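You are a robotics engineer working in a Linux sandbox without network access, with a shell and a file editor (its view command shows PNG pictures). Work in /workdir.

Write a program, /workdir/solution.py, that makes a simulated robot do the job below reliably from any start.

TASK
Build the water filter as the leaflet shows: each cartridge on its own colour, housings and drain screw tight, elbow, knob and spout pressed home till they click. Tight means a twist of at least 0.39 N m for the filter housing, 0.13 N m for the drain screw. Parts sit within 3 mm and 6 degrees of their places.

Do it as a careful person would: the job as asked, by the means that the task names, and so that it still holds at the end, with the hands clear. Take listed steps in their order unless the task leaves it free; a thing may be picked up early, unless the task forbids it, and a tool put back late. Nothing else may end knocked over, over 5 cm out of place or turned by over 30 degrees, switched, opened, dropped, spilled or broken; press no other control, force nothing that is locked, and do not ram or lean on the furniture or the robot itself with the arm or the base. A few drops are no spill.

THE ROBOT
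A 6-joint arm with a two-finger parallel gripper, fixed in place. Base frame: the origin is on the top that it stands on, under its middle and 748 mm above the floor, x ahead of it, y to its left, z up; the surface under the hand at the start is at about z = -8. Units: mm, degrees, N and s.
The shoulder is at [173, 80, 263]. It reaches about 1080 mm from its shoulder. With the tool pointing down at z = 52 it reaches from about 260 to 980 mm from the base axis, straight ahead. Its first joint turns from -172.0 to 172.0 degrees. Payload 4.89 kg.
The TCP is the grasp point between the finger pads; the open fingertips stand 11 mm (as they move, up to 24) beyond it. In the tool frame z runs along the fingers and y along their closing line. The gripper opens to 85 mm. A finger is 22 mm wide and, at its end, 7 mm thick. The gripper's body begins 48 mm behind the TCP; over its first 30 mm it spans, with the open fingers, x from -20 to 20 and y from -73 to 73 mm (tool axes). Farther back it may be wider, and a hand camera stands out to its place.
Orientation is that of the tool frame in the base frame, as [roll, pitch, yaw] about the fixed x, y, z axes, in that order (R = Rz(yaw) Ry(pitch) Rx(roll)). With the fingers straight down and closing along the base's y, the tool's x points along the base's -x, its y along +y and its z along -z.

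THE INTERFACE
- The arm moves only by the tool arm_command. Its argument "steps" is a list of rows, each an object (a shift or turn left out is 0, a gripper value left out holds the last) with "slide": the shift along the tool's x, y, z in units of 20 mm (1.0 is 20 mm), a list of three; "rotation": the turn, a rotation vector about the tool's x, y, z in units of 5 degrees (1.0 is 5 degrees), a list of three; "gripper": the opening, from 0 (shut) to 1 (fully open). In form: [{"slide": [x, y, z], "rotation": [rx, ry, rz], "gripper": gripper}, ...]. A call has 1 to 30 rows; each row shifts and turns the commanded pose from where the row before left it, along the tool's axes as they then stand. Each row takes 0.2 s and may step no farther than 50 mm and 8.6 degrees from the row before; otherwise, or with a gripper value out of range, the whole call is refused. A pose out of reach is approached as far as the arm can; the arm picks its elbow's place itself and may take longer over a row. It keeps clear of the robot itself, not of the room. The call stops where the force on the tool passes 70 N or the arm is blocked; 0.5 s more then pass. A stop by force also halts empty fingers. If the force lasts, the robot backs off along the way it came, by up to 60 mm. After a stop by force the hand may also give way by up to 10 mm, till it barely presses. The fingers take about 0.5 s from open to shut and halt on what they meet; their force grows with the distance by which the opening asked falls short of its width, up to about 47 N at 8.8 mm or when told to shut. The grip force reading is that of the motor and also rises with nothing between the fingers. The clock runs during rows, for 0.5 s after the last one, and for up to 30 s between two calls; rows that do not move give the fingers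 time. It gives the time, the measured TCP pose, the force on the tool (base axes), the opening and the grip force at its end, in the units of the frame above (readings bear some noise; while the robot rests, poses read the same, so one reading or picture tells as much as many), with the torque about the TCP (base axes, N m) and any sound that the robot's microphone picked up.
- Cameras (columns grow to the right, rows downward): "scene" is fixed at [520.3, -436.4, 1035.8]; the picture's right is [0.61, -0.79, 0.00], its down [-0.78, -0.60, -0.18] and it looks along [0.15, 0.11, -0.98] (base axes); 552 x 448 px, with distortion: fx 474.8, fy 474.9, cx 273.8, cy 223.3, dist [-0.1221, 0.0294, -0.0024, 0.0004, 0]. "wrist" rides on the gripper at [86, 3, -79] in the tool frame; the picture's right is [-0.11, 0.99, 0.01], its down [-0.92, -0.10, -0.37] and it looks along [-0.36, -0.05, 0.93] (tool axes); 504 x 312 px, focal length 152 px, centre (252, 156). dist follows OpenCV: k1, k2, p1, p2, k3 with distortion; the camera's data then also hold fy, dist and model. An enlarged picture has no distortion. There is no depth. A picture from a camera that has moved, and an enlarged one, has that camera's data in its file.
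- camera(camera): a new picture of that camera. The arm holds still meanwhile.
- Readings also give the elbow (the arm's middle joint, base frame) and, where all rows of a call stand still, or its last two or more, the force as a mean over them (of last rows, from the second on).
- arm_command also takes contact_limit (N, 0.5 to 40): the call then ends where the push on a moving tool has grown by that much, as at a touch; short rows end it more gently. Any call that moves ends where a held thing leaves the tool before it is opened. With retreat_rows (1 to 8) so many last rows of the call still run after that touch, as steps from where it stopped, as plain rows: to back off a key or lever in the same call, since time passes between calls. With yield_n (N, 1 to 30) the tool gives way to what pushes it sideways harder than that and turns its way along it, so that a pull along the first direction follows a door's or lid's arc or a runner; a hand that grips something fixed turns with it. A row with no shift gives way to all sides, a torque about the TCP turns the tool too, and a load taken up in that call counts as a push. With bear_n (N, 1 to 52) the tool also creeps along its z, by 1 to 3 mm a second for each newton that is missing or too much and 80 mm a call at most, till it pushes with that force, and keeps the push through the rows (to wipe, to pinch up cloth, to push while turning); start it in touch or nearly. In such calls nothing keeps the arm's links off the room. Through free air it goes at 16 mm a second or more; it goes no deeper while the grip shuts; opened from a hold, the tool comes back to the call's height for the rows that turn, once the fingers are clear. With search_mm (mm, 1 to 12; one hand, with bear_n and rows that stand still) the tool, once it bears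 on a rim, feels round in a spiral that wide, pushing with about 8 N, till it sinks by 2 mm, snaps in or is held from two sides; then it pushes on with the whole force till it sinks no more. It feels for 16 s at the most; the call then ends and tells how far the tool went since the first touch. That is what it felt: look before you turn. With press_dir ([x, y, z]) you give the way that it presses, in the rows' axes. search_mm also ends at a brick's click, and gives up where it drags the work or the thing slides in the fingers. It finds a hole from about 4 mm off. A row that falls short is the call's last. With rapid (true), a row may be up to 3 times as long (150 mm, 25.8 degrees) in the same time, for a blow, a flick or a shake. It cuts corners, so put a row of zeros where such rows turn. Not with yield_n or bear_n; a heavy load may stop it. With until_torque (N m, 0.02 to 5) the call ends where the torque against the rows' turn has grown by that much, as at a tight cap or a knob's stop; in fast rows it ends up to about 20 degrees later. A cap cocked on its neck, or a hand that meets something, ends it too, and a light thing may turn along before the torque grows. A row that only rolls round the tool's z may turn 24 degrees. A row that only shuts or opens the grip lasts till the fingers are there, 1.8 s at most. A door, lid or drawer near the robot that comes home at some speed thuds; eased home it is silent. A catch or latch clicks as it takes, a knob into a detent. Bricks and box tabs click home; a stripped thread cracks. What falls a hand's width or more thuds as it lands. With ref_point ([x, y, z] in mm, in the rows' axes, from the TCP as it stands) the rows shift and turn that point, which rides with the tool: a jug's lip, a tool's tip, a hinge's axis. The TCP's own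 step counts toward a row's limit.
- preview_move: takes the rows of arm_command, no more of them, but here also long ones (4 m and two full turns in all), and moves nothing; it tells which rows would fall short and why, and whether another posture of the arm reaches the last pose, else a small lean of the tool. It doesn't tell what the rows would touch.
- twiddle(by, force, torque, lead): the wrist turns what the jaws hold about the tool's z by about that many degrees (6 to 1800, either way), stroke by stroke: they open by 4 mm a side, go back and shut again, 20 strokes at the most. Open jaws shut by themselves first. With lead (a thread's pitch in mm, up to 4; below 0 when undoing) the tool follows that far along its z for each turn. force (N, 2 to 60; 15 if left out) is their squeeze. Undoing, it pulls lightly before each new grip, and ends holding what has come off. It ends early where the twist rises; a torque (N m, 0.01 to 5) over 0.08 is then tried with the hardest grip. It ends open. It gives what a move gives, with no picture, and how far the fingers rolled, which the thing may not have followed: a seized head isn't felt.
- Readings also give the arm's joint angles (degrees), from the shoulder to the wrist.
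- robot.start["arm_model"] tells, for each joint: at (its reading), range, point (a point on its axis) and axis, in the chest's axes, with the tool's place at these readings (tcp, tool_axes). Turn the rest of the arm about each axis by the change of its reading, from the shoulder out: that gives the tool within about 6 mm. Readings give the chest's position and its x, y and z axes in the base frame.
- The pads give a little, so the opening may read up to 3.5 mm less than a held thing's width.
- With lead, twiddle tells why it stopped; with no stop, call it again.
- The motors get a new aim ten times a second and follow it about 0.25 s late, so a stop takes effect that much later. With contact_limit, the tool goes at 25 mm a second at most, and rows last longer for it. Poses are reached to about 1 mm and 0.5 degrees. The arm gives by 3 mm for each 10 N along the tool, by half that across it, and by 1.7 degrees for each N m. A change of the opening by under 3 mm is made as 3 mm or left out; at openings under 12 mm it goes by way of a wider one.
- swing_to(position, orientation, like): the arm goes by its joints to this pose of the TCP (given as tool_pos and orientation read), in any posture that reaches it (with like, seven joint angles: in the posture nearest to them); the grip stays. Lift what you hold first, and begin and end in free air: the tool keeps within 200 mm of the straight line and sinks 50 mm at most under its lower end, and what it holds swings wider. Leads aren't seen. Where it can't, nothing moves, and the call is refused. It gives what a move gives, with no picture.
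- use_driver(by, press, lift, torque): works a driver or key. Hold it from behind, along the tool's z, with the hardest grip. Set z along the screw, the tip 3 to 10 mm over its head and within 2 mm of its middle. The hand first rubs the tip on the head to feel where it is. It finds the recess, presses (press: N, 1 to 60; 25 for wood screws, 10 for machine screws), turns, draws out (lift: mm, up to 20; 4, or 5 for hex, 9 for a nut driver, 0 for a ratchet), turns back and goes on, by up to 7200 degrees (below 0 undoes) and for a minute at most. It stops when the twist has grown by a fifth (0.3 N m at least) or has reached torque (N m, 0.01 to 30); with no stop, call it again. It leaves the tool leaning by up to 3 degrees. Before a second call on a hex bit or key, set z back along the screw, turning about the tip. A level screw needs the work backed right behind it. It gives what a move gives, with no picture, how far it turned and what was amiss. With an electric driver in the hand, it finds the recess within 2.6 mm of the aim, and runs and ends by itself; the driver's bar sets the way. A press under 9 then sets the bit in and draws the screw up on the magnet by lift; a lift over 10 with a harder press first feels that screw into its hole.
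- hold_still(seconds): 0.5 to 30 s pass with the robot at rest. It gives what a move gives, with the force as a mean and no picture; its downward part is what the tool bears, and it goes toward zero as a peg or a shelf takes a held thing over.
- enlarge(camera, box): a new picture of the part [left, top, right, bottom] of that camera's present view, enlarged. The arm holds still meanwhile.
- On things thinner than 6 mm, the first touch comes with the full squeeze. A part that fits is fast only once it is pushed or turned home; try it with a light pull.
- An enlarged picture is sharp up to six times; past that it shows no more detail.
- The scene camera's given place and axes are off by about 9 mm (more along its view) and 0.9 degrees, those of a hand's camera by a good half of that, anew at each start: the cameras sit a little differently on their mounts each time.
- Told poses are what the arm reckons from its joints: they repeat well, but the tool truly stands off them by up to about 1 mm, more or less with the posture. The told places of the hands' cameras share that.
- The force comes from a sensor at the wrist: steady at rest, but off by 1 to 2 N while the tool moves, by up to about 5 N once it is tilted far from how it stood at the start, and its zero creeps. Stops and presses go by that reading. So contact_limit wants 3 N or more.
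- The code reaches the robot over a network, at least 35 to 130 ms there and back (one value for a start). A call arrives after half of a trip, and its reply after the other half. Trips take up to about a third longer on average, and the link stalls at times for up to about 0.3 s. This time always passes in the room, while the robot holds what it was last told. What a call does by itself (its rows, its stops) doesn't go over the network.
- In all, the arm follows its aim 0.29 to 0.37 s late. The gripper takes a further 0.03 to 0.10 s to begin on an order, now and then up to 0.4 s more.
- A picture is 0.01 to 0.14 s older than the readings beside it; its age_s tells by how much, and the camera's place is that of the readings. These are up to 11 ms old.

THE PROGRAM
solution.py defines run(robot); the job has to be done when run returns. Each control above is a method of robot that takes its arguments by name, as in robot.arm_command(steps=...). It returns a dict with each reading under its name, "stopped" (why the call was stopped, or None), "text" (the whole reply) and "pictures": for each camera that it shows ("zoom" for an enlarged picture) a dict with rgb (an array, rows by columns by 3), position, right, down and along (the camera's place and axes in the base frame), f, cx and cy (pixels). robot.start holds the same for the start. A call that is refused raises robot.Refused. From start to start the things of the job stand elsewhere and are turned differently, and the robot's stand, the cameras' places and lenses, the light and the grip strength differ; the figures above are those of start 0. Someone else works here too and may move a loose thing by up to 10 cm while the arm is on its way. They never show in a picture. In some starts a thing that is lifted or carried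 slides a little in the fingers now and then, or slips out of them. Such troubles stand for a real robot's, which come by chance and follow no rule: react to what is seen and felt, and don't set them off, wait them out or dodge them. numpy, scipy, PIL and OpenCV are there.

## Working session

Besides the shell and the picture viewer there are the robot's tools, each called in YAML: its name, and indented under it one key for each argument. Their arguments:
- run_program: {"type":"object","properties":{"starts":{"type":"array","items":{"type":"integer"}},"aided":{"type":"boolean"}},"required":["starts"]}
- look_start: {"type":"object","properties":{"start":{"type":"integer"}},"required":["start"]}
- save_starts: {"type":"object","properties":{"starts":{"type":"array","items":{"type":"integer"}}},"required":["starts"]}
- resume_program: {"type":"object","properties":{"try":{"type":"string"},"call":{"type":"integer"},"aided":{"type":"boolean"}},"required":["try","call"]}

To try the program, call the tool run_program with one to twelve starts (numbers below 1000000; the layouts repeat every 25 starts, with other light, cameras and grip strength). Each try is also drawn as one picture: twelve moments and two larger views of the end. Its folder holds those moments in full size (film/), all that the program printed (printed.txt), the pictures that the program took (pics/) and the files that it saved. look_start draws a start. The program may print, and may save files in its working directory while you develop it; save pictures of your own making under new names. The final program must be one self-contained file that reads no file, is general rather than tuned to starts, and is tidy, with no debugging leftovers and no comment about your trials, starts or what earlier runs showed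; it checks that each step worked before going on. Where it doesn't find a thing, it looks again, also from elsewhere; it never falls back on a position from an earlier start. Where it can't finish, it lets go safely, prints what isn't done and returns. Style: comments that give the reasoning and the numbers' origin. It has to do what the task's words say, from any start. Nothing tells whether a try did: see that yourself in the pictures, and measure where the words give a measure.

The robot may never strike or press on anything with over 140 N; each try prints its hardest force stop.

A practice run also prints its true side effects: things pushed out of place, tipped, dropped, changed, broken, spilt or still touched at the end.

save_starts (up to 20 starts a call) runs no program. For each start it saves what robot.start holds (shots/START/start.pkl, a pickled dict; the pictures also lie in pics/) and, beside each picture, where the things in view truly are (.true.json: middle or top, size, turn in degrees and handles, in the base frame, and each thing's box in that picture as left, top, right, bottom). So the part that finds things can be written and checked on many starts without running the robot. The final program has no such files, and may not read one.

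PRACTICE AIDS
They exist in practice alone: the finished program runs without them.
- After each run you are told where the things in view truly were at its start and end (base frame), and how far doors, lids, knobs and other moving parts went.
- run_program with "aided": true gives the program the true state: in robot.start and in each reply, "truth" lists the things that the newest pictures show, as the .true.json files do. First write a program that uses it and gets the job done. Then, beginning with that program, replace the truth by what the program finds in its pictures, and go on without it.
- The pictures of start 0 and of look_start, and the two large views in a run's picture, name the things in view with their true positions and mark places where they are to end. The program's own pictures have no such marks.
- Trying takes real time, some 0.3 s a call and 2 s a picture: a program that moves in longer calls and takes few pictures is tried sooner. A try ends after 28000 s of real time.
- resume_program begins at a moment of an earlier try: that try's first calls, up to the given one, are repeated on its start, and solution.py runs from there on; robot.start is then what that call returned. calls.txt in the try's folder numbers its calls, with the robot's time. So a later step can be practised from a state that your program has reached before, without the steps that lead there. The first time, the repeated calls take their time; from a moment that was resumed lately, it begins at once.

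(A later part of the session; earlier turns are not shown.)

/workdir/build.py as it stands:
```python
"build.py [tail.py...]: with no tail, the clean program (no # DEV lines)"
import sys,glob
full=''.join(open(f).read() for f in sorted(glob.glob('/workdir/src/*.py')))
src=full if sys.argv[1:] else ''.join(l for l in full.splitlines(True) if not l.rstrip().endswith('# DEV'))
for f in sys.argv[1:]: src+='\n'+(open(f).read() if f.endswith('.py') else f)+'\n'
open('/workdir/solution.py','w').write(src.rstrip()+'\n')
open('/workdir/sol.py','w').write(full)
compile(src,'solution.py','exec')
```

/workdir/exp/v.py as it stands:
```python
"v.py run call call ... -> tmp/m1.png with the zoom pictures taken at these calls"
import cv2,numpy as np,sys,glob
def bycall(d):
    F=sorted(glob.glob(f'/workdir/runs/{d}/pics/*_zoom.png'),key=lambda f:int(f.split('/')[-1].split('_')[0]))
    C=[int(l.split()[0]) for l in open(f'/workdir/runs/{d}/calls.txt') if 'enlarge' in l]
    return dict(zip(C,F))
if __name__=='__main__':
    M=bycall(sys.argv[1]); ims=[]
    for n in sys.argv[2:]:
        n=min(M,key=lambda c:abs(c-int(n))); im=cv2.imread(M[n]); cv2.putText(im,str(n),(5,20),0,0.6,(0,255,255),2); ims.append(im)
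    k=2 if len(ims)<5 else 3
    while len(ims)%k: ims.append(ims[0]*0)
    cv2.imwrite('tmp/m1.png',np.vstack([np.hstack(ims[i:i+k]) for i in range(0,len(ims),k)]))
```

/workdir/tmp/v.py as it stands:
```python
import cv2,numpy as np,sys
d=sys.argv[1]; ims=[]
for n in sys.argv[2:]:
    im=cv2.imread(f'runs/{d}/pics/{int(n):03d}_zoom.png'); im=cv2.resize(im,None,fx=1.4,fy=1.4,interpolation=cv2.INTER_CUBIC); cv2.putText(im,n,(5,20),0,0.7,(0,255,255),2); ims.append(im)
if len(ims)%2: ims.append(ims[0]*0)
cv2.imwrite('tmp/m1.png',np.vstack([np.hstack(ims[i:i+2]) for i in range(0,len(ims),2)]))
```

View /workdir/tmp/m1.png

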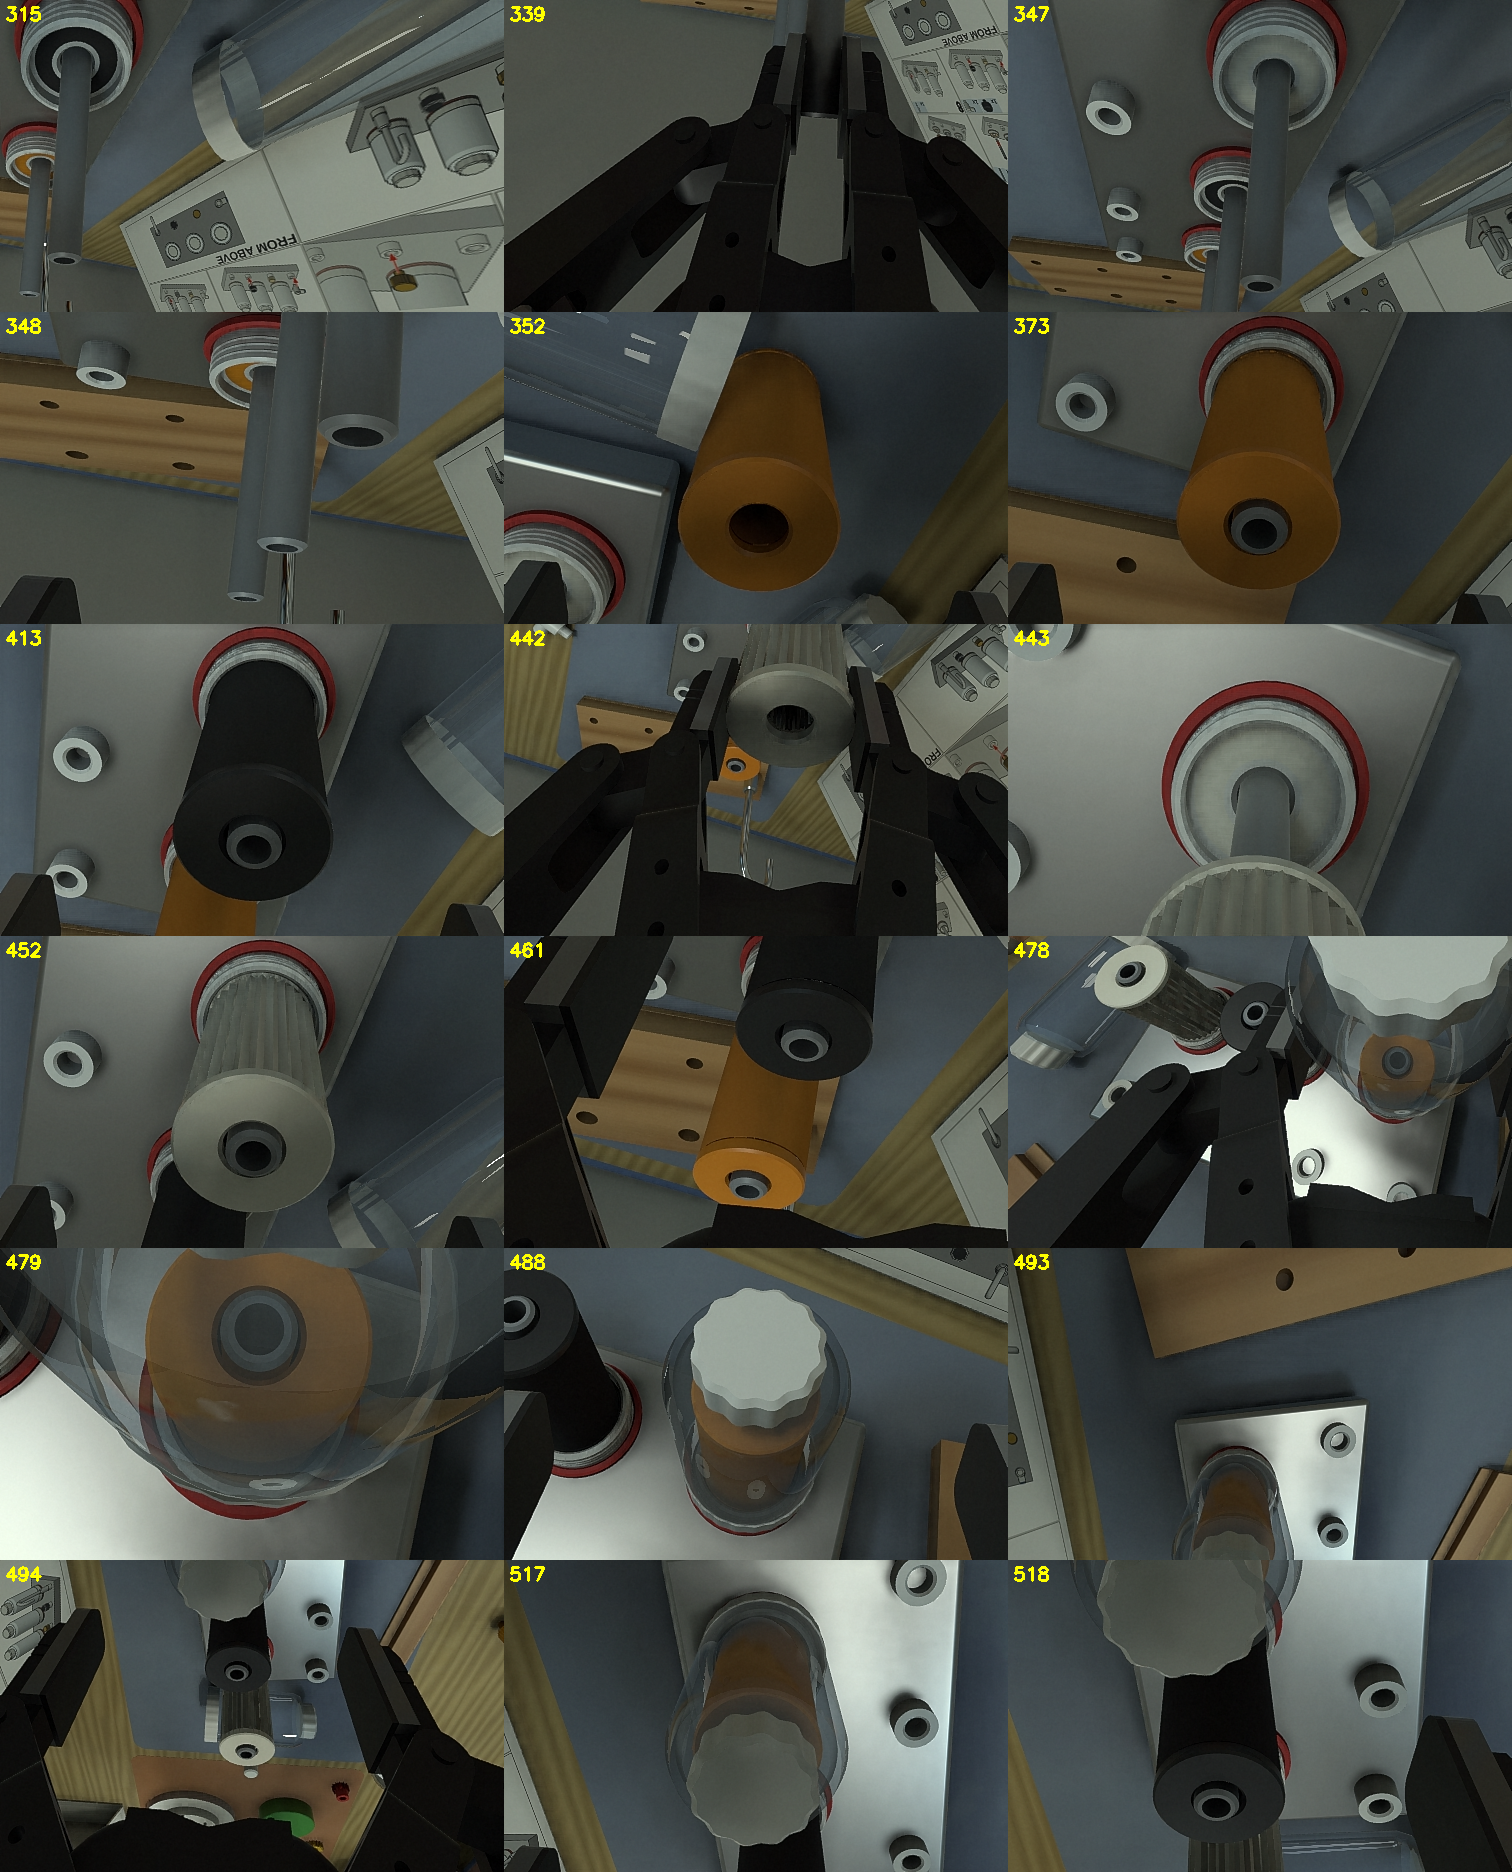

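```bash
cd /workdir && awk '$2>636 && $2<940' runs/059_start300/calls.txt | awk '{printf "%s:%s:%s ", $1,int($2),substr($4,1,3)} END{print ""}'
```

```text
516:636:arm 517:636:enl 518:637:enl 519:637:enl 520:637:enl 521:638:pre 522:640:arm 523:640:enl 524:640:pre 525:643:arm 526:643:enl 527:644:pre 528:649:arm 529:650:enl 530:650:enl 531:651:arm 532:655:arm 533:658:arm 534:659:arm 535:660:enl 536:660:enl 537:662:arm 538:662:pre 539:668:arm 540:668:enl 541:668:enl 542:669:enl 543:669:enl 544:670:arm 545:671:arm 546:672:arm 547:673:arm 548:677:arm 549:680:arm 550:681:arm 551:683:arm 552:684:enl 553:684:enl 554:684:pre 555:684:pre 556:684:pre 557:691:arm 558:693:arm 559:693:enl 560:694:arm 561:696:arm 562:697:arm 563:699:arm 564:704:arm 565:710:arm 566:715:arm 567:721:arm 568:722:arm 569:728:arm 570:735:arm 571:736:arm 572:742:arm 573:743:arm 574:744:arm 575:745:arm 576:746:arm 577:748:arm 578:750:arm 579:750:enl 580:751:enl 581:751:enl 582:751:pre 583:753:arm 584:754:enl 585:754:pre 586:756:arm 587:756:enl 588:758:pre 589:764:arm 590:764:enl 591:765:arm 592:767:arm 593:769:arm 594:770:arm 595:770:enl 596:772:arm 597:772:pre 598:772:pre 599:772:pre 600:772:pre 601:773:pre 602:775:arm 603:779:arm 604:779:enl 605:779:enl 606:779:enl 607:779:enl 608:780:pre 609:782:arm 610:782:enl 611:782:enl 612:782:enl 613:783:enl 614:783:pre 615:786:arm 616:786:enl 617:786:enl 618:787:enl 619:787:enl 620:792:pre 621:795:arm 622:795:enl 623:796:enl 624:796:enl 625:796:enl 626:797:arm 627:798:arm 628:799:arm 629:801:arm 630:805:arm 631:807:arm 632:809:arm 633:810:arm 634:811:enl 635:811:enl 636:811:pre 637:811:pre 638:814:arm 639:814:enl 640:814:pre 641:817:arm 642:817:enl 643:818:enl 644:819:pre 645:822:arm 646:823:enl 647:823:enl 648:824:arm 649:824:pre 650:826:arm 651:826:enl 652:826:enl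 653:826:pre 654:829:arm 655:829:enl 656:830:enl 657:830:pre 658:832:arm 659:832:enl 660:832:pre 661:835:arm 662:835:enl 663:835:enl 664:836:pre 665:838:arm 666:838:enl 667:838:enl 668:841:pre 669:843:arm 670:843:enl 671:844:pre 672:844:pre 673:846:arm 674:846:enl 675:847:enl 676:847:pre 677:847:pre 678:847:pre 679:847:pre 680:847:pre 681:848:pre 682:848:pre 683:848:pre 684:848:pre 685:848:pre 686:848:pre 687:848:pre 688:849:pre 689:849:pre 690:849:pre 691:849:pre 692:849:pre 693:849:pre 694:849:pre 695:850:pre 696:850:pre 697:850:pre 698:850:pre 699:850:pre 700:850:pre 701:850:pre 702:851:pre 703:851:pre 704:851:pre 705:851:pre 706:851:pre 707:852:pre 708:852:pre 709:852:pre 710:853:pre 711:853:pre 712:853:pre 713:853:pre 714:854:pre 715:854:pre 716:855:pre 717:855:pre 718:857:arm 719:857:enl 720:857:enl 721:859:arm 722:863:arm 723:864:arm 724:866:arm 725:866:enl 726:868:arm 727:868:pre 728:875:arm 729:876:arm 730:876:enl 731:876:enl 732:877:enl 733:878:arm 734:879:arm 735:880:arm 736:881:arm 737:886:arm 738:888:arm 739:889:arm 740:892:arm 741:892:enl 742:892:enl 743:893:pre 744:895:arm 745:895:enl 746:895:pre 747:899:arm 748:899:enl 749:902:pre 750:904:arm 751:904:enl 752:904:pre 753:907:arm 754:907:enl 755:908:pre 756:911:arm 757:911:enl 758:911:pre 759:914:arm 760:914:enl 761:914:enl 762:914:pre 763:916:arm 764:916:enl 
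```

```bash
cd /workdir && python3 exp/v.py 059_start300 590 595 604 606 607 610 616 622 624 625 634 635 639 642 646 651 674 719
```

```text
(no output)
```

View /workdir/tmp/m1.png

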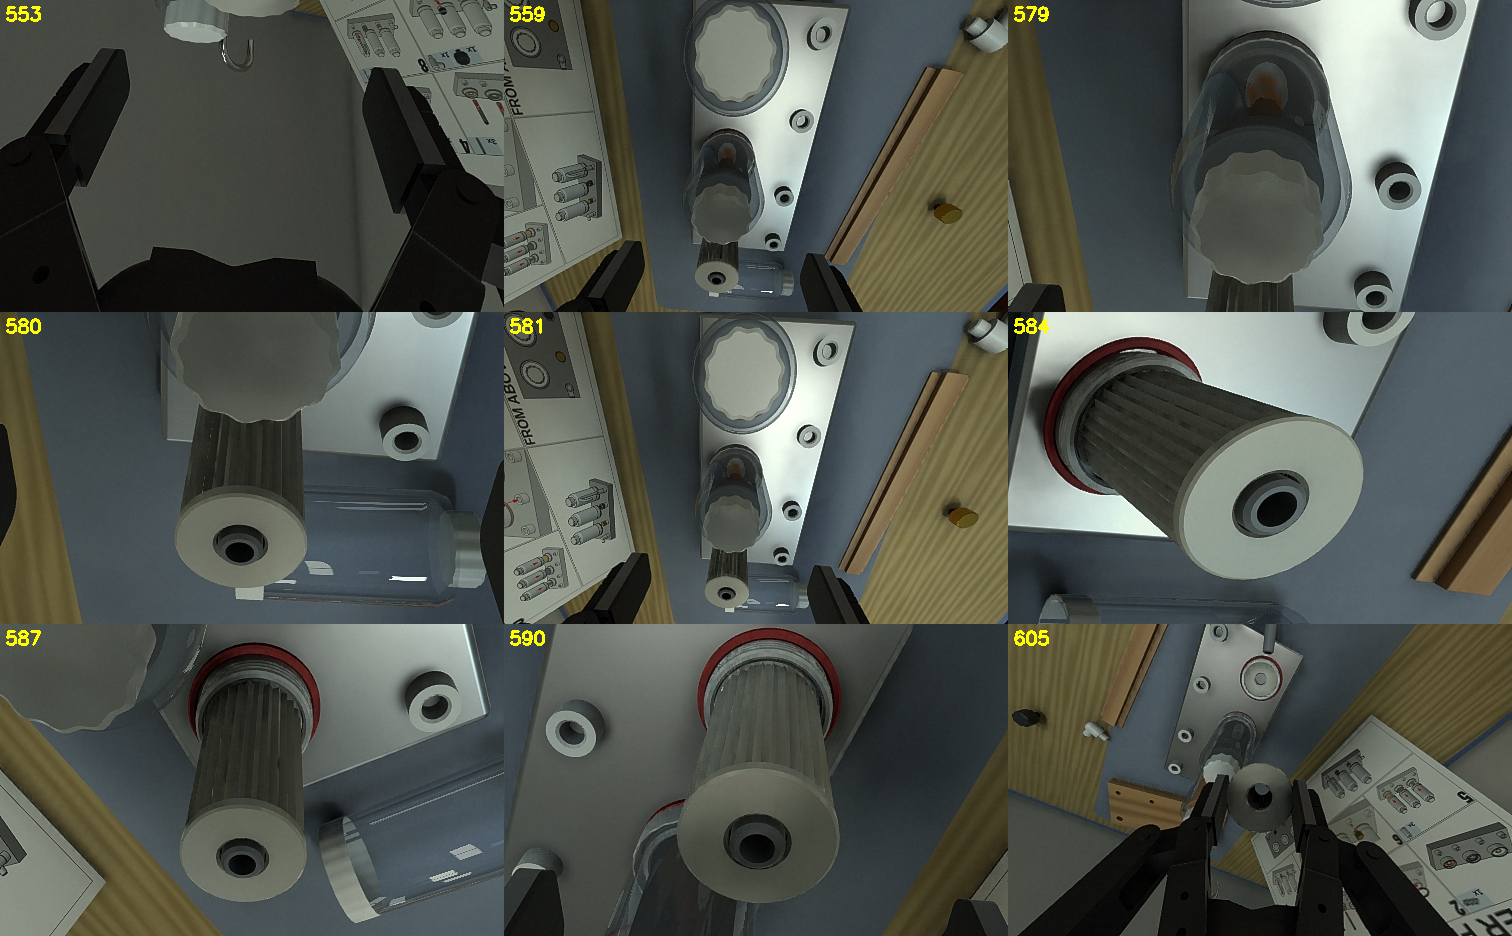

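```bash
cd /workdir && cp solution.py tmp/clean_059.py && python3 build.py exp/dev.py && python3 exp/v.py 059_start300 553 559 579 580 581 584 587 590 605
```

```text
(no output)
```

View /workdir/tmp/m1.png

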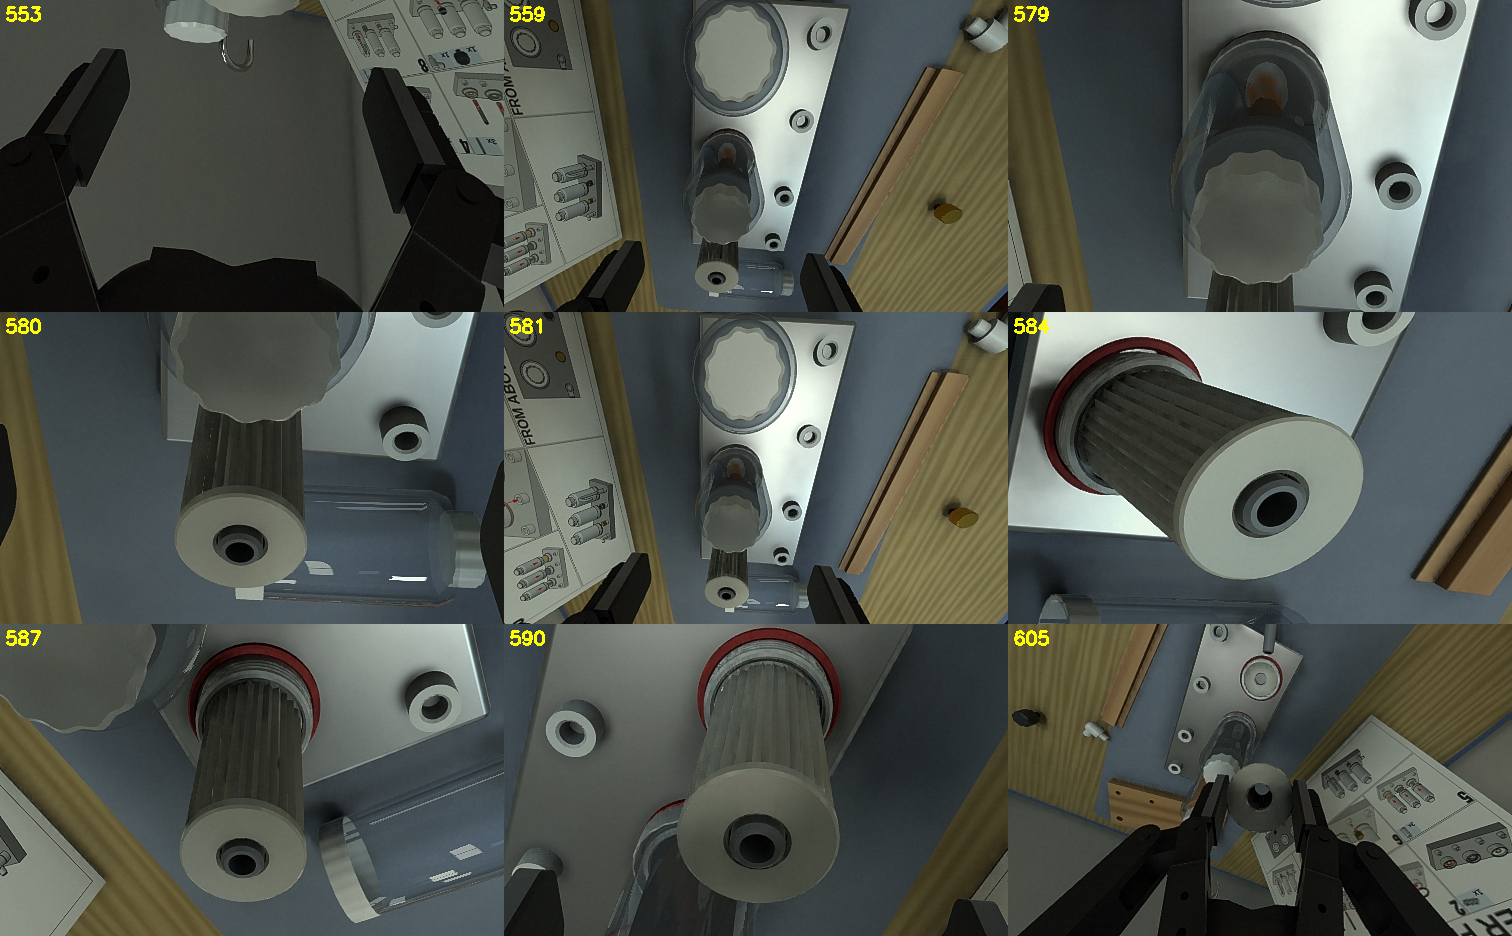

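run_program:
  starts: [300]
  aided: true

```text
start 300: the program ran to its end; ended at 1529 s after 994 calls; force stops 0; side effects: none; picture: runs/060_start300/film.png
truly, at the start (base frame, mm): filter base middle [732.0, -354.0, 17.0], turned -43.0 degrees; seal ring middle [530.0, -347.0, 7.0], turned 141.0 degrees; core tube middle [856.0, -679.0, 52.0], turned -34.0 degrees; sediment cartridge middle [529.0, -32.0, 40.0], turned -97.0 degrees; seal ring middle [577.0, -432.0, 7.0], turned 115.0 degrees; core tube middle [900.0, -621.0, 52.0], turned 95.0 degrees; carbon cartridge middle [466.0, -232.0, 40.0], turned 50.0 degrees; seal ring middle [634.0, -506.0, 7.0], turned 124.0 degrees; core tube middle [945.0, -563.0, 52.0], turned -8.0 degrees; resin cartridge middle [671.0, -160.0, 40.0], turned -80.0 degrees; filter housing middle [594.0, -202.0, 22.0], turned -141.0 degrees; filter housing middle [360.0, -251.0, 21.0], turned -91.0 degrees; filter housing middle [807.0, -218.0, 22.0], turned 110.0 degrees; inlet elbow middle [661.0, -585.0, 0.0], turned 107.0 degrees; drain screw middle [491.0, -467.0, 5.0], turned -41.0 degrees; flow knob middle [593.0, -673.0, 7.0], turned 101.0 degrees
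truly, at the end (base frame, mm): filter base middle [635.0, -309.0, 17.0], turned -41.0 degrees; seal ring middle [585.0, -230.0, 26.0], turned 174.0 degrees; sediment cartridge middle [586.0, -230.0, 84.0], turned -74.0 degrees; seal ring middle [719.0, -347.0, 26.0], turned 123.0 degrees; carbon cartridge middle [653.0, -288.0, 84.0], turned 69.0 degrees; seal ring middle [652.0, -287.0, 26.0], turned 159.0 degrees; resin cartridge middle [720.0, -346.0, 84.0], turned -83.0 degrees; filter housing middle [585.0, -230.0, 93.0], turned -108.0 degrees; filter housing middle [720.0, -346.0, 93.0], turned -85.0 degrees; filter housing middle [653.0, -288.0, 93.0], turned -28.0 degrees; inlet elbow middle [509.0, -262.0, 44.0], turned -39.0 degrees; drain screw middle [570.0, -315.0, 38.0], turned 21.0 degrees; flow knob middle [638.0, -373.0, 40.0], turned -131.0 degrees; filter spout middle [676.0, -439.0, 99.0], turned -42.0 degrees; pinion gear middle [356.0, -140.0, 1.0], turned -96.0 degrees
housing: it is not where it was
housing: it is not where it was
The water filter is built.
```

```bash
cd /workdir && grep -n "PART\|PRINT\|base \|tight\|slow" runs/060_start300/notes.txt | cut -c1-150
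```

```text
17:39 #69 PART 0 seal ring 76.0
24:90 #82   base 0.84 [-0.1  0.3  0. ] 0.02 [ 731.3 -355.4   -7.4]
33:98 #90 PART 1 seal ring 0.0
40:120 #103   base 0.79 [ 0. -0.  0.] 0.07 [ 731.3 -355.3   -7.4]
49:129 #111 PART 2 seal ring -76.0
56:151 #124   base 0.67 [ 0.2 -0.1  0. ] 0.01 [ 731.5 -355.4   -7.4]
65:160 #132 PART 3 core tube 76.0
77:181 #148   base 0.88 [ 0.1 -0.6  0. ] 0.32 [ 731.2 -355.9   -7.4]
85:191 #156 PART 4 core tube 0.0
87:191 #158   base 0.87 [-0.2  0.   0. ] 0.07 [ 731.  -355.8   -7.4]
98:216 #180   base 0.82 [0.4 0.2 0. ] 0.36 [ 731.5 -355.6   -7.4]
107:228 #190 PART 5 core tube -76.0
109:228 #192   base 0.77 [-0.2 -0.4  0. ] 0.06 [ 731.5 -355.7   -7.4]
120:254 #215   base 0.75 [-0.   0.1  0. ] 0.09 [ 731.5 -355.6   -7.4]
128:264 #223 PART 6 orange cartridge 76.0
139:281 #238   tight [ 670.6 -161.   135.6]
141:287 #241   base 0.82 [-0.3 -0.1 -0. ] 0.00 [ 731.3 -355.5   -7.4]
149:302 #251 PART 7 black cartridge 0.0
160:324 #280   base 0.78 [ 0.  -0.1  0. ] 0.01 [ 731.2 -355.4   -7.4]
168:339 #290 PART 8 white cartridge -76.0
179:360 #319   base 0.74 [-0.1 -0.3  0. ] 0.00 [ 731.1 -355.5   -7.4]
187:375 #337 PART 9 housing 76.0
198:397 #353   base 0.73 [-1.2  0.3 -0. ] 0.11 [ 730.  -354.9   -7.4]
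207:422 #369   base 0.69 [ 2.4 -1.3 -0. ] 0.03 [ 732.4 -356.2   -7.4]
219:482 #392 PART 10 housing 0.0
221:482 #395   base 0.67 [ 8.1 11.6 -0. ] 9.38 [ 740.5 -344.6   -7.4]
228:494 #406 PRINT housing: it is not where it was
240:546 #448   base 0.59 [-0.5 -0.1 -0. ] 0.19 [ 740.  -344.7   -7.4]
249:573 #463   base 0.67 [ 0.6 -0.5 -0. ] 0.09 [ 739.9 -345.5   -7.4]
259:633 #484 PART 11 housing -76.0
263:633 #486   base 0.55 [ 0.5 -0.1  0. ] 0.04 [ 740.5 -345.7   -7.4]
272:658 #506   tight [ 682.9 -246.2  152.3]
274:662 #510   base 0.13 [-14.    0.6   0. ] 5.51 [ 726.5 -345.1   -7.4]
275:668 #520   base sought 0.35 [-29.1 -11.2  -0. ] 15.98 [ 711.4 -356.9   -7.4]
277:677 #526   base 0.32 [0.3 0.2 0. ] 0.25 [ 711.7 -356.7   -7.4]
278:684 #534   base sought 0.62 [-71.6  53.4  -0. ] 0.40 [ 639.7 -303.4   -7.4]
280:692 #539   base 0.69 [ 0.5 -0.3  0. ] 0.25 [ 640.2 -303.7   -7.4]
295:715 #564 PRINT housing: it is not where it was
305:786 #602   base 0.55 [ 0.3  0.  -0. ] 0.12 [ 640.6 -303.6   -7.4]
315:970 #646   slow way out
317:972 #649   base 0.55 [ 0.1 -0.  -0. ] 0.02 [ 640.7 -303.6   -7.4]
329:1029 #711   base 0.62 [-0.  -0.1  0. ] 0.12 [ 640.7 -303.7   -7.4]
338:1053 #726   base 0.63 [ 0.4 -0.2 -0. ] 0.19 [ 641.1 -304.    -7.4]
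350:1115 #749 PART 12 drain screw -38.0
357:1143 #763   base 0.70 [-6.2 -3.9 -0. ] 4.25 [ 634.9 -307.8   -7.4]
366:1156 #776   base 0.63 [-0.6  0.  -0. ] 0.04 [ 634.6 -307.7   -7.4]
389:1354 #872 PART 13 elbow -100.0
396:1378 #886   base 0.64 [-0.1 -0.9  0. ] 0.47 [ 634.5 -308.6   -7.4]
404:1395 #898   base 0.66 [ 0.1 -0.5  0. ] 0.30 [ 634.7 -308.4   -7.4]
409:1407 #907   slow way out
413:1410 #909 PART 14 knob 38.0
420:1436 #923   base 0.66 [0.1 0.1 0. ] 0.19 [ 634.9 -308.3   -7.4]
428:1447 #934   base 0.64 [-0.1 -0.1 -0. ] 0.04 [ 634.8 -308.3   -7.4]
433:1460 #943   slow way out
437:1463 #945 PART 15 spout 100.0
444:1490 #965   base 0.43 [-0.5  0.2  0. ] 0.06 [ 634.3 -308.    -7.4]
452:1508 #979   base 0.64 [ 0.3 -0.3 -0. ] 0.23 [ 634.7 -308.7   -7.4]
460:1528 #992 PRINT The water filter is built.
461:1528 #992 FINAL filter base [ 0.  0. 21.] turn 0 tilt 0
477:1528 #992 FINAL filter base [ 0.  0. 21.] turn 0 tilt 0
```

```bash
cd /workdir && sed -n 196,392p runs/060_start300/notes.txt | cut -c1-170
```

```text
391 #348   weight 2.7 0.07
397 #352   in hand 0.27 0.56 aside 4.1 [-0.1 -0.   3.6] [-0.  -3.3 -0. ] TRUE[ 4.4  0.4 -2.7] tilt 1 TRUE[ 1.7  1.1 -0.5] tilt 1
397 #353   base 0.73 [-1.2  0.3 -0. ] 0.11 [ 730.  -354.9   -7.4]
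397 #354   guide 0.00 [0. 0. 0.]
401 #357   over [ 0.1 -0.2 99.9] -2.1
409 #360   down [ 0.2 -0.  -0.9] [ -2.9  -0.2 -10.7] stopped in row 8: the force on the tool 
413 #363   match housing 1 0.60 [-0.6 -0.1  1.8] 1.3 TRUE[ 2.5 -0.3 -3.1] tilt 0
413 #363   sits [-0.4 -0.5  1.8] lean 1.3 yaw 0.0
413 #363   sits [-0.4 -0.5  1.8] lean 1.3 yaw 0.0
413 #363   proud 11.0
413 #363   stroke 330
422 #369   base 0.69 [ 2.4 -1.3 -0. ] 0.03 [ 732.4 -356.2   -7.4]
433 #374   turned 330 [ 2.7 -2.2  6.8] [ 0.2 -0.9  0.4] -0.03 39.2 15.7 False
445 #376   turned 660 [ 2.3 -1.6  3.4] [0.7 0.7 0.8] -0.03 39.2 15.8 False
467 #381   turned 972 [ 2.2 -1.9  2.3] [-0.1 -0.2  0.8] 0.06 39.2 15.8 stopped in row 5: the torque grew by the
475 #384     twist -163.3 0.39 [-0.8  2.3 17.6] [ 817.2 -397.5  171.7]
476 #385     twist -161.4 0.35 [ 0.4  2.1 17. ] [ 817.8 -397.2  172. ]
477 #386     twist -159.6 0.25 [ 0.6  1.7 17.2] [ 818.  -397.4  172. ]
478 #387     twist -157.7 0.5 [ 3.2 -0.3 16.8] [ 818.4 -397.9  172.1]
478 #388     twist -155.8 0.67 [ 2.3  0.5 16.8] [ 818.2 -397.7  172.1]
482 #392   match housing 1 0.58 [ 0.4 -1.4  1.4] 0.2 TRUE[-0.8  1.3 -2.4] tilt 0
482 #392   sits [ 1.2 -0.7  1.4] lean 0.2 yaw 0.0
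482 #392   proud 1.4
482 #392 PART 10 housing 0.0
482 #393   match black cartridge 1 0.15 [ 0.6 -0.4  0.7] 0.8 TRUE[ 9.9  9.3 -1.8] tilt 0
482 #395   base 0.67 [ 8.1 11.6 -0. ] 9.38 [ 740.5 -344.6   -7.4]
489 #401   match black cartridge 2 0.75 [ 0.2  0.4 -0.1] 0.9 TRUE[-0.8  0.3 -1. ] tilt 0
489 #401   sits [-0.2  0.4 -0.1] lean 0.9 yaw 0.0
489 #401   proud -0.1
489 #401   plan az -70 tilt 30 -> az 150 tilt -60 cost 14 19 [ 762.6 -327.7   38.7]
494 #406   rival 0.15 0.33 [-3.3 11.4  0.1]
494 #406   match housing 1 0.33 [-8.7 14.   0.2] 0.4 TRUE[-4.5 14.5 -0.8] tilt 90
494 #406 PRINT housing: it is not where it was
501 #415   rival 0.17 0.33 [-6.2 15.4  2. ]
501 #415   match housing 2 0.33 [-8.  14.5  0.6] 0.8 TRUE[-5.1 14.  -1.3] tilt 90
510 #424   candidate housing 0.58 [ 794.5 -191.8   22.9] -0.0033323491269339573
519 #432   match housing 2 0.65 [-0.5  0.1 -0.2] 0.4 TRUE[-0.   0.7 -0.6] tilt 90
519 #432   sits [-89.  107.6 -80.6] lean 90.2 yaw 0.0
519 #432   plan az 111 tilt -30 -> az 30 tilt 60 cost 14 24 [ 762.6 -327.7   38.7]
528 #437   match housing 1 0.61 [ 0.1 -0.9 -0.1] 0.2 TRUE[-0.1  1.6 -0.5] tilt 90
537 #441   gripped 60.5 59.4 [-1.2 -1.2  0.6] 55.1
537 #442   match housing 1 0.52 [-0.6  1.   0.3] 0.4 TRUE[-0.5  0.6 -0.8] tilt 90
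539 #443   weight 2.8 0.15
546 #447   in hand 0.64 0.67 aside 0.8 [0.5 0.3 0.1] [ 0.1 -0.1  0.2] TRUE[ 0.3 -0.  -0.6] tilt 1 TRUE[-0.2  0.1 -0.9] tilt 1
546 #448   base 0.59 [-0.5 -0.1 -0. ] 0.19 [ 740.  -344.7   -7.4]
546 #449   guide 0.74 [-0.6 -0.3  0. ]
549 #452   over [ -0.7  -0.4 100. ] -2.1
557 #455   down [ 0.3 -0.1  2.1] [ 0.5  1.1 -3.2] stopped in row 7: the force on the tool 
560 #458   match housing 1 0.66 [-0.5 -0.7 -0. ] 0.6 TRUE[ 0.   1.7 -1.2] tilt 0
560 #458   sits [ 0.3 -0.8 -0. ] lean 0.6 yaw 0.0
560 #458   sits [ 0.3 -0.8 -0. ] lean 0.6 yaw 0.0
560 #458   proud 9.1
560 #458   stroke 330
573 #463   base 0.67 [ 0.6 -0.5 -0. ] 0.09 [ 739.9 -345.5   -7.4]
585 #468   turned 330 [ 0.6 -1.6  6.7] [ 3.1 -2.   0.2] 0.02 39.2 16.5 False
597 #470   turned 660 [ 0.8 -0.8  4. ] [0.9 0.  0.2] -0.05 39.2 15.7 False
619 #475   turned 973 [ 0.8 -0.9  2.5] [-0.5  0.7  0.2] -0.09 38.8 16.5 stopped in row 5: the torque grew by the
627 #478     twist -163.9 0.22 [-5.   4.5 21.3] [ 762.6 -329.2  172.6]
628 #479     twist -162.4 0.39 [-4.7  3.6 20.8] [ 762.7 -329.2  172.6]
629 #480     twist -160.9 0.81 [-2.4  3.1 20.6] [ 763.4 -329.4  172.4]
633 #484   match housing 1 0.63 [ 1.2 -0.5  1.7] 0.2 TRUE[-0.2  1.1 -2.7] tilt 0
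633 #484   sits [1.1 0.6 1.7] lean 0.2 yaw 0.0
633 #484   proud 1.7
633 #484 PART 11 housing -76.0
633 #485   rival 0.61 0.85 [2.1 0.2 0.7]
633 #485   match white cartridge 1 0.85 [4.2 0.5 1.2] 0.9 TRUE[-0.9  2.3 -2.3] tilt 0
633 #485   sits [2.1 3.7 1.2] lean 0.9 yaw 0.0
633 #486   base 0.55 [ 0.5 -0.1  0. ] 0.04 [ 740.5 -345.7   -7.4]
639 #492   match white cartridge 2 0.79 [ 3.3  2.1 -0.3] 1.0 TRUE[-0.5  0.9 -0.8] tilt 0
639 #492   sits [ 0.4  3.9 -0.3] lean 1.0 yaw 0.0
639 #492   plan az 143 tilt 0 -> az 150 tilt 1 cost 1 2 [ 708.2 -258.    37.3]
646 #495   match white cartridge 1 0.80 [-0.5 -0.2  0.3] 0.5 TRUE[-0.1  1.1 -1. ] tilt 0
653 #499   gripped 43.2 42.2 [ 0.  -0.1  3.2] 55.7
653 #500   match white cartridge 1 0.79 [-0.3  0.3  0.6] 0.3 TRUE[ 0.5  0.1 -1.6] tilt 0
655 #501   weight 1.3 0.12
655 #505   route (500, 600) 330 -1
658 #506   tight [ 682.9 -246.2  152.3]
662 #508   in hand 0.86 0.88 aside 1.4 [-0.2  0.4 -0.1] [-0.3 -1.2  0. ] TRUE[ 1.4  0.7 -1.3] tilt 1 TRUE[ 1.1  0.4 -1.4] tilt 1
662 #510   base 0.13 [-14.    0.6   0. ] 5.51 [ 726.5 -345.1   -7.4]
668 #520   base sought 0.35 [-29.1 -11.2  -0. ] 15.98 [ 711.4 -356.9   -7.4]
677 #524   in hand 0.83 0.82 aside 1.0 [-0.1 -0.  -0.5] [-0.2 -0.7 -0.1] TRUE[ 0.6  1.1 -0.9] tilt 0 TRUE[ 0.5  1.1 -1.4] tilt 0
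677 #526   base 0.32 [0.3 0.2 0. ] 0.25 [ 711.7 -356.7   -7.4]
684 #534   base sought 0.62 [-71.6  53.4  -0. ] 0.40 [ 639.7 -303.4   -7.4]
692 #537   in hand 0.85 0.86 aside 1.2 [-0.3  0.  -0.3] [-0.3 -0.8 -0.1] TRUE[ 0.8  0.8 -1.2] tilt 0 TRUE[ 0.4  0.7 -1.5] tilt 0
692 #539   base 0.69 [ 0.5 -0.3  0. ] 0.25 [ 640.2 -303.7   -7.4]
692 #540   guide 0.65 [0.1 0.1 0. ]
695 #543   over [ -0.   -1.2 100.9] 1.2
704 #546   down [-0.2 -0.1  0.3] [0.6 0.1 1. ] stopped in row 9: the force on the tool 
706 #549   match white cartridge 1 0.80 [-0.6  0.3  1.9] 0.6 TRUE[ 1.3  0.8 -3. ] tilt 0
706 #549   sits [-0.6 -0.2  1.9] lean 0.6 yaw 0.0
706 #549   sits [-0.6 -0.2  1.9] lean 0.6 yaw 0.0
706 #549   proud 1.9
706 #550   match white cartridge 1 0.85 [-0.4  0.3  2. ] 0.9 TRUE[ 1.1  0.7 -3.1] tilt 0
706 #550   sits [-0.5  0.   2. ] lean 0.9 yaw 0.0
706 #550   sits [-0.5  0.   2. ] lean 0.9 yaw 0.0
706 #550   proud 2.0
706 #560   plan az 38 tilt 50 -> az 150 tilt -40 cost 17 19 [ 585.3 -228.    38.7]
715 #564   rival 0.01 0.25 [ 15.5 -22.1  -0. ]
715 #564   match housing 1 0.25 [  7.2 -12.7  -0. ] 1.5 TRUE[ 55.5 -64.5  70.5] tilt 0
715 #564 PRINT housing: it is not where it was
725 #573   match housing 2 0.03 [-2.  -0.2 -0.6] 1.4 TRUE[-103.3   67.     0.1] tilt 90
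735 #583   candidate housing 0.57 [ 490.2 -136.2   22.2] 0.0010531011126838554
744 #590     tried 0.55 0.55 [-0.  0.  0.] 89.75121252040228 True
744 #590   match housing 2 0.55 [-0.3  0.2 -0.5] 0.2 TRUE[-0.9 -0.   0.3] tilt 90
744 #590   candidate housing 0.46 [ 586.3 -227.7   78.2] 0.9994748617279161
775 #598   match housing 2 0.62 [0.4 0.3 0.5] 0.3 TRUE[ 70.3 -52.7  14.3] tilt 0
775 #598   sits [  0.7   1.3 -24.5] lean 1.7 yaw 0.0
775 #598   proud -15.3
775 #598   stroke 330
786 #602   base 0.55 [ 0.3  0.  -0. ] 0.12 [ 640.6 -303.6   -7.4]
798 #607   turned 330 [0.1 0.1 6.6] [1.1 0.2 0.8] -0.01 37.2 0.1 False
809 #609   turned 661 [0.3 0.2 4.2] [0.9 0.3 0.9] -0.01 37.2 0.1 False
831 #614   turned 991 [ 0.7 -0.3  1.7] [0.8 0.  0.8] -0.02 37.2 0.2 False
853 #619   turned 1321 [ 0.7  0.2 -0.3] [ 0.8 -0.5  0.1] -0.04 37.2 0.1 False
875 #624   turned 1652 [0.8 0.3 0.8] [1.4 0.3 0.2] -0.03 37.2 0.1 False
897 #629   turned 1982 [0.7 0.3 0.6] [1.6 0.  0.3] -0.02 37.2 0.0 False
919 #634   turned 2312 [0.8 0.  0.5] [ 1.  -0.5  0.5] -0.02 37.2 0.0 False
940 #639   turned 2643 [ 0.6 -0.2 -0.1] [1.1 0.1 0.3] -0.01 37.2 0.1 False
963 #644   turned 2973 [ 0.8  0.3 -0.3] [ 0.9 -0.3  0. ] -0.02 37.5 0.0 False
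970 #646   slow way out
972 #648   match housing 1 0.24 [-0.8  1.  -2.3] 1.7 TRUE[ 72.  -53.1  -8. ] tilt 0
972 #649   base 0.55 [ 0.1 -0.  -0. ] 0.02 [ 640.7 -303.6   -7.4]
978 #656     tried 0.44 0.47 [ -1.8   0.  -15.3] 1.027277267128931 True
978 #656   match housing 2 0.44 [ 1.2 -0.7 -0.3] 0.9 TRUE[ 69.8 -51.4  -9.9] tilt 0
989 #665   candidate housing 0.52 [ 490.1 -136.3   22.3] 0.004360326203613552
999 #672   match housing 2 0.57 [ 0.2 -0.1 -0.1] 0.3 TRUE[-1.3  0.4 -0.1] tilt 90
999 #672   sits [-131.4   16.2  -81.1] lean 89.5 yaw 0.0
999 #697   plan az 58 tilt 40 -> az 150 tilt -50 cost 10 13 [ 585.9 -227.9   38.7]
1011 #701   match housing 1 0.59 [-0.8 -0.6  0.2] 0.7 TRUE[-0.5  1.  -0.3] tilt 90
1020 #705   gripped 59.5 59.4 [1.5 0.8 0.6] 55.0
1020 #706   match housing 1 0.60 [ 1.4  0.7 -0.1] 0.3 TRUE[-0.9  0.3 -0.2] tilt 90
1022 #707   weight 2.3 0.02
1029 #710   in hand 0.50 0.53 aside 1.2 [ 0.5 -0.4 -0.9] [-0.  -1.1  0. ] TRUE[ 0.1  0.1 -0.3] tilt 1 TRUE[ 1.2 -0.  -0.5] tilt 1
1029 #711   base 0.62 [-0.  -0.1  0. ] 0.12 [ 640.7 -303.7   -7.4]
1029 #712   guide 0.00 [0. 0. 0.]
1032 #715   over [ -0.8  -0.  100.2] -1.8
1040 #718   down [ 0.  0. -1.] [-2.6 -0.5 -7.8] stopped in row 8: the force on the tool 
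1044 #721   match housing 1 0.62 [-1.8  1.   1.8] 2.0 TRUE[ 1.7 -1.1 -3. ] tilt 0
1044 #721   sits [-2.  -0.3  1.8] lean 2.0 yaw 0.0
1044 #721   sits [-2.  -0.3  1.8] lean 2.0 yaw 0.0
1044 #721   proud 11.0
1044 #721   stroke 330
1053 #726   base 0.63 [ 0.4 -0.2 -0. ] 0.19 [ 641.1 -304.    -7.4]
1065 #731   turned 330 [ 0.3 -0.3  6.5] [ 0.4 -0.1  1.2] -0.06 39.5 16.0 False
1077 #733   turned 661 [-0.  -0.9  3.8] [ 1.2 -0.8  0.5] 0.0 39.5 16.7 False
1099 #738   turned 974 [ 0.5 -0.5  2.3] [-0.2  0.5  1.6] 0.09 38.8 15.8 stopped in row 5: the torque grew by the
1107 #741     twist -163.6 0.19 [-6.2  4.4 25.6] [ 586.4 -228.3  172.7]
1108 #742     twist -162.0 0.35 [-4.6  4.2 26.8] [ 586.4 -228.3  172.6]
1109 #743     twist -160.4 0.31 [-6.3  5.4 28.3] [ 587.  -228.5  172.2]
1110 #744     twist -158.2 0.45 [ 1.6  1.9 26.4] [ 587.3 -229.4  172.7]
1111 #745     twist -156.5 0.63 [-0.4 -0.4 26.6] [ 587.5 -229.1  172.6]
1115 #749   match housing 1 0.67 [ 0.3 -0.6  0.2] 0.3 TRUE[-0.5  0.9 -1.3] tilt 0
1115 #749   sits [ 0.6 -0.3  0.2] lean 0.3 yaw 0.0
1115 #749   proud 0.2
1115 #749 PART 12 drain screw -38.0
1115 #749   plan az 122 tilt 0 -> az 225 tilt 0 cost 1 4 [ 577.5 -314.7   33.6]
1126 #753   match drain screw 1 0.73 [-0. -0.  0.] 0.0 TRUE[-0.5  0.6 -0.6] tilt 0
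1135 #757   gripped 24.0 23.2 [ 0.9 -0.2  1.4] 55.8
1135 #758   match drain screw 1 0.70 [-0.5 -0.2 -0. ] 0.2 TRUE[-0.   0.9 -0.5] tilt 0
1136 #759   weight 1.3 0.06
1143 #762   in hand 0.67 0.67 aside 0.3 [-0.5  0.1  0.7] [-0.  -0.7  0. ] TRUE[-0.1  0.8 -0.5] tilt 0 TRUE[-0.3  0.4  0.2] tilt 0
1143 #763   base 0.70 [-6.2 -3.9 -0. ] 4.25 [ 634.9 -307.8   -7.4]
1143 #764   guide 0.89 [ 0.2  0.1 -0. ]
1147 #767   over [-1.2  0.1  7. ] 0.0
1149 #768   down [-0.3  0.2 -0.5] [ 0.8 -0.3  0.9] stopped in row 6: the force on the tool 
1152 #771   match drain screw 1 0.81 [-0.3  0.1 -0.6] 0.5 TRUE[-0.7  0.6 -0.1] tilt 0
1152 #771   sits [-0.3 -0.1 -0.6] lean 0.5 yaw 0.0
1152 #771   sits [-0.3 -0.1 -0.6] lean 0.5 yaw 0.0
1152 #771   proud 8.1
1152 #771   stroke 50
1156 #776   base 0.63 [-0.6  0.  -0. ] 0.04 [ 634.6 -307.7   -7.4]
1156 #777   match drain screw 1 0.81 [ 0.1 -0.1 -0. ] 0.0 TRUE[-0.5  0.9 -0.6] tilt 0
1196 #796   turned 401 [-1.3 -0.6  6.1] [-1.6  2.2  1.1] 0.0 24.0 16.7 False
1228 #810   turned 752 [-1.  -0.4  3.4] [-2.2  3.1  3.3] 0.02 23.5 16.4 False
1260 #824   turned 1103 [-0.7 -0.5  0.5] [-0.2  0.2 -0.3] 0.0 23.5 15.7 False
1295 #838   turned 1454 [-0.8 -0.3 -0.4] [-2.   2.1 -0.1] 0.0 24.0 16.3 False
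1331 #852   turned 1805 [-0.8 -0.5 -0.5] [ 0.3 -0.9  0.3] -0.02 23.5 16.7 False
1335 #854   turned 1821 [-0.6 -0.8  1. ] [-0.7 -0.2  0. ] -0.09 23.5 16.1 stopped in row 3: the torque grew by the
1339 #857     twist -119.5 0.07 [-2.9  3.  12.4] [ 570.4 -314.5   66.4]
1340 #858     twist -118.3 0.06 [-2.7  2.6 13.2] [ 570.4 -314.5   66.3]
1341 #859     twist -117.3 0.07 [-2.6  2.5 12.3] [ 570.4 -314.5   66.3]
1342 #860     twist -116.2 0.07 [-2.6  2.4 12.8] [ 570.4 -314.5   66.3]
1343 #861     twist -115.2 0.09 [-2.4  2.8 12.9] [ 570.4 -314.5   66.3]
1344 #862     twist -114.2 0.08 [-2.4  2.3 12.9] [ 570.4 -314.5   66.3]
1345 #863     twist -113.1 0.09 [-2.4  2.2 13. ] [ 570.4 -314.5   66.3]
1346 #864     twist -112.1 0.09 [-2.2  2.3 13.1] [ 570.4 -314.5   66.3]
1347 #865     twist -111.0 0.09 [-2.3  1.7 13.2] [ 570.4 -314.5   66.3]
1348 #866     twist -110.1 0.07 [-2.8  2.3 13. ] [ 570.4 -314.5   66.3]
1349 #867     twist -109.0 0.17 [-2.6  2.  12.4] [ 570.4 -314.5   66.3]
1350 #868     twist -109.0 0.41 [-2.6  1.8 12.5] [ 570.4 -314.5   66.3]
1354 #872   match drain screw 1 0.80 [ 0.5 -0.2 -0. ] 0.1 TRUE[-0.9 -0.   0.1] tilt 0
1354 #872   sits [ 0.6  0.2 -0. ] lean 0.1 yaw 0.0
1354 #872   proud -0.0
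1354 #872 PART 13 elbow -100.0
1354 #872   plan az 197 tilt -40 -> az 55 tilt 50 cost 15 19 [ 515.3 -266.1   27.3]
1358 #875   match elbow 1 0.90 [ 0.5  0.5 -0.1] 0.2 TRUE[ 0.6 -0.9 -1. ] tilt 90
1368 #879   gripped 34.8 33.4 [ 0.5  0.3 -0.4] 55.4
```

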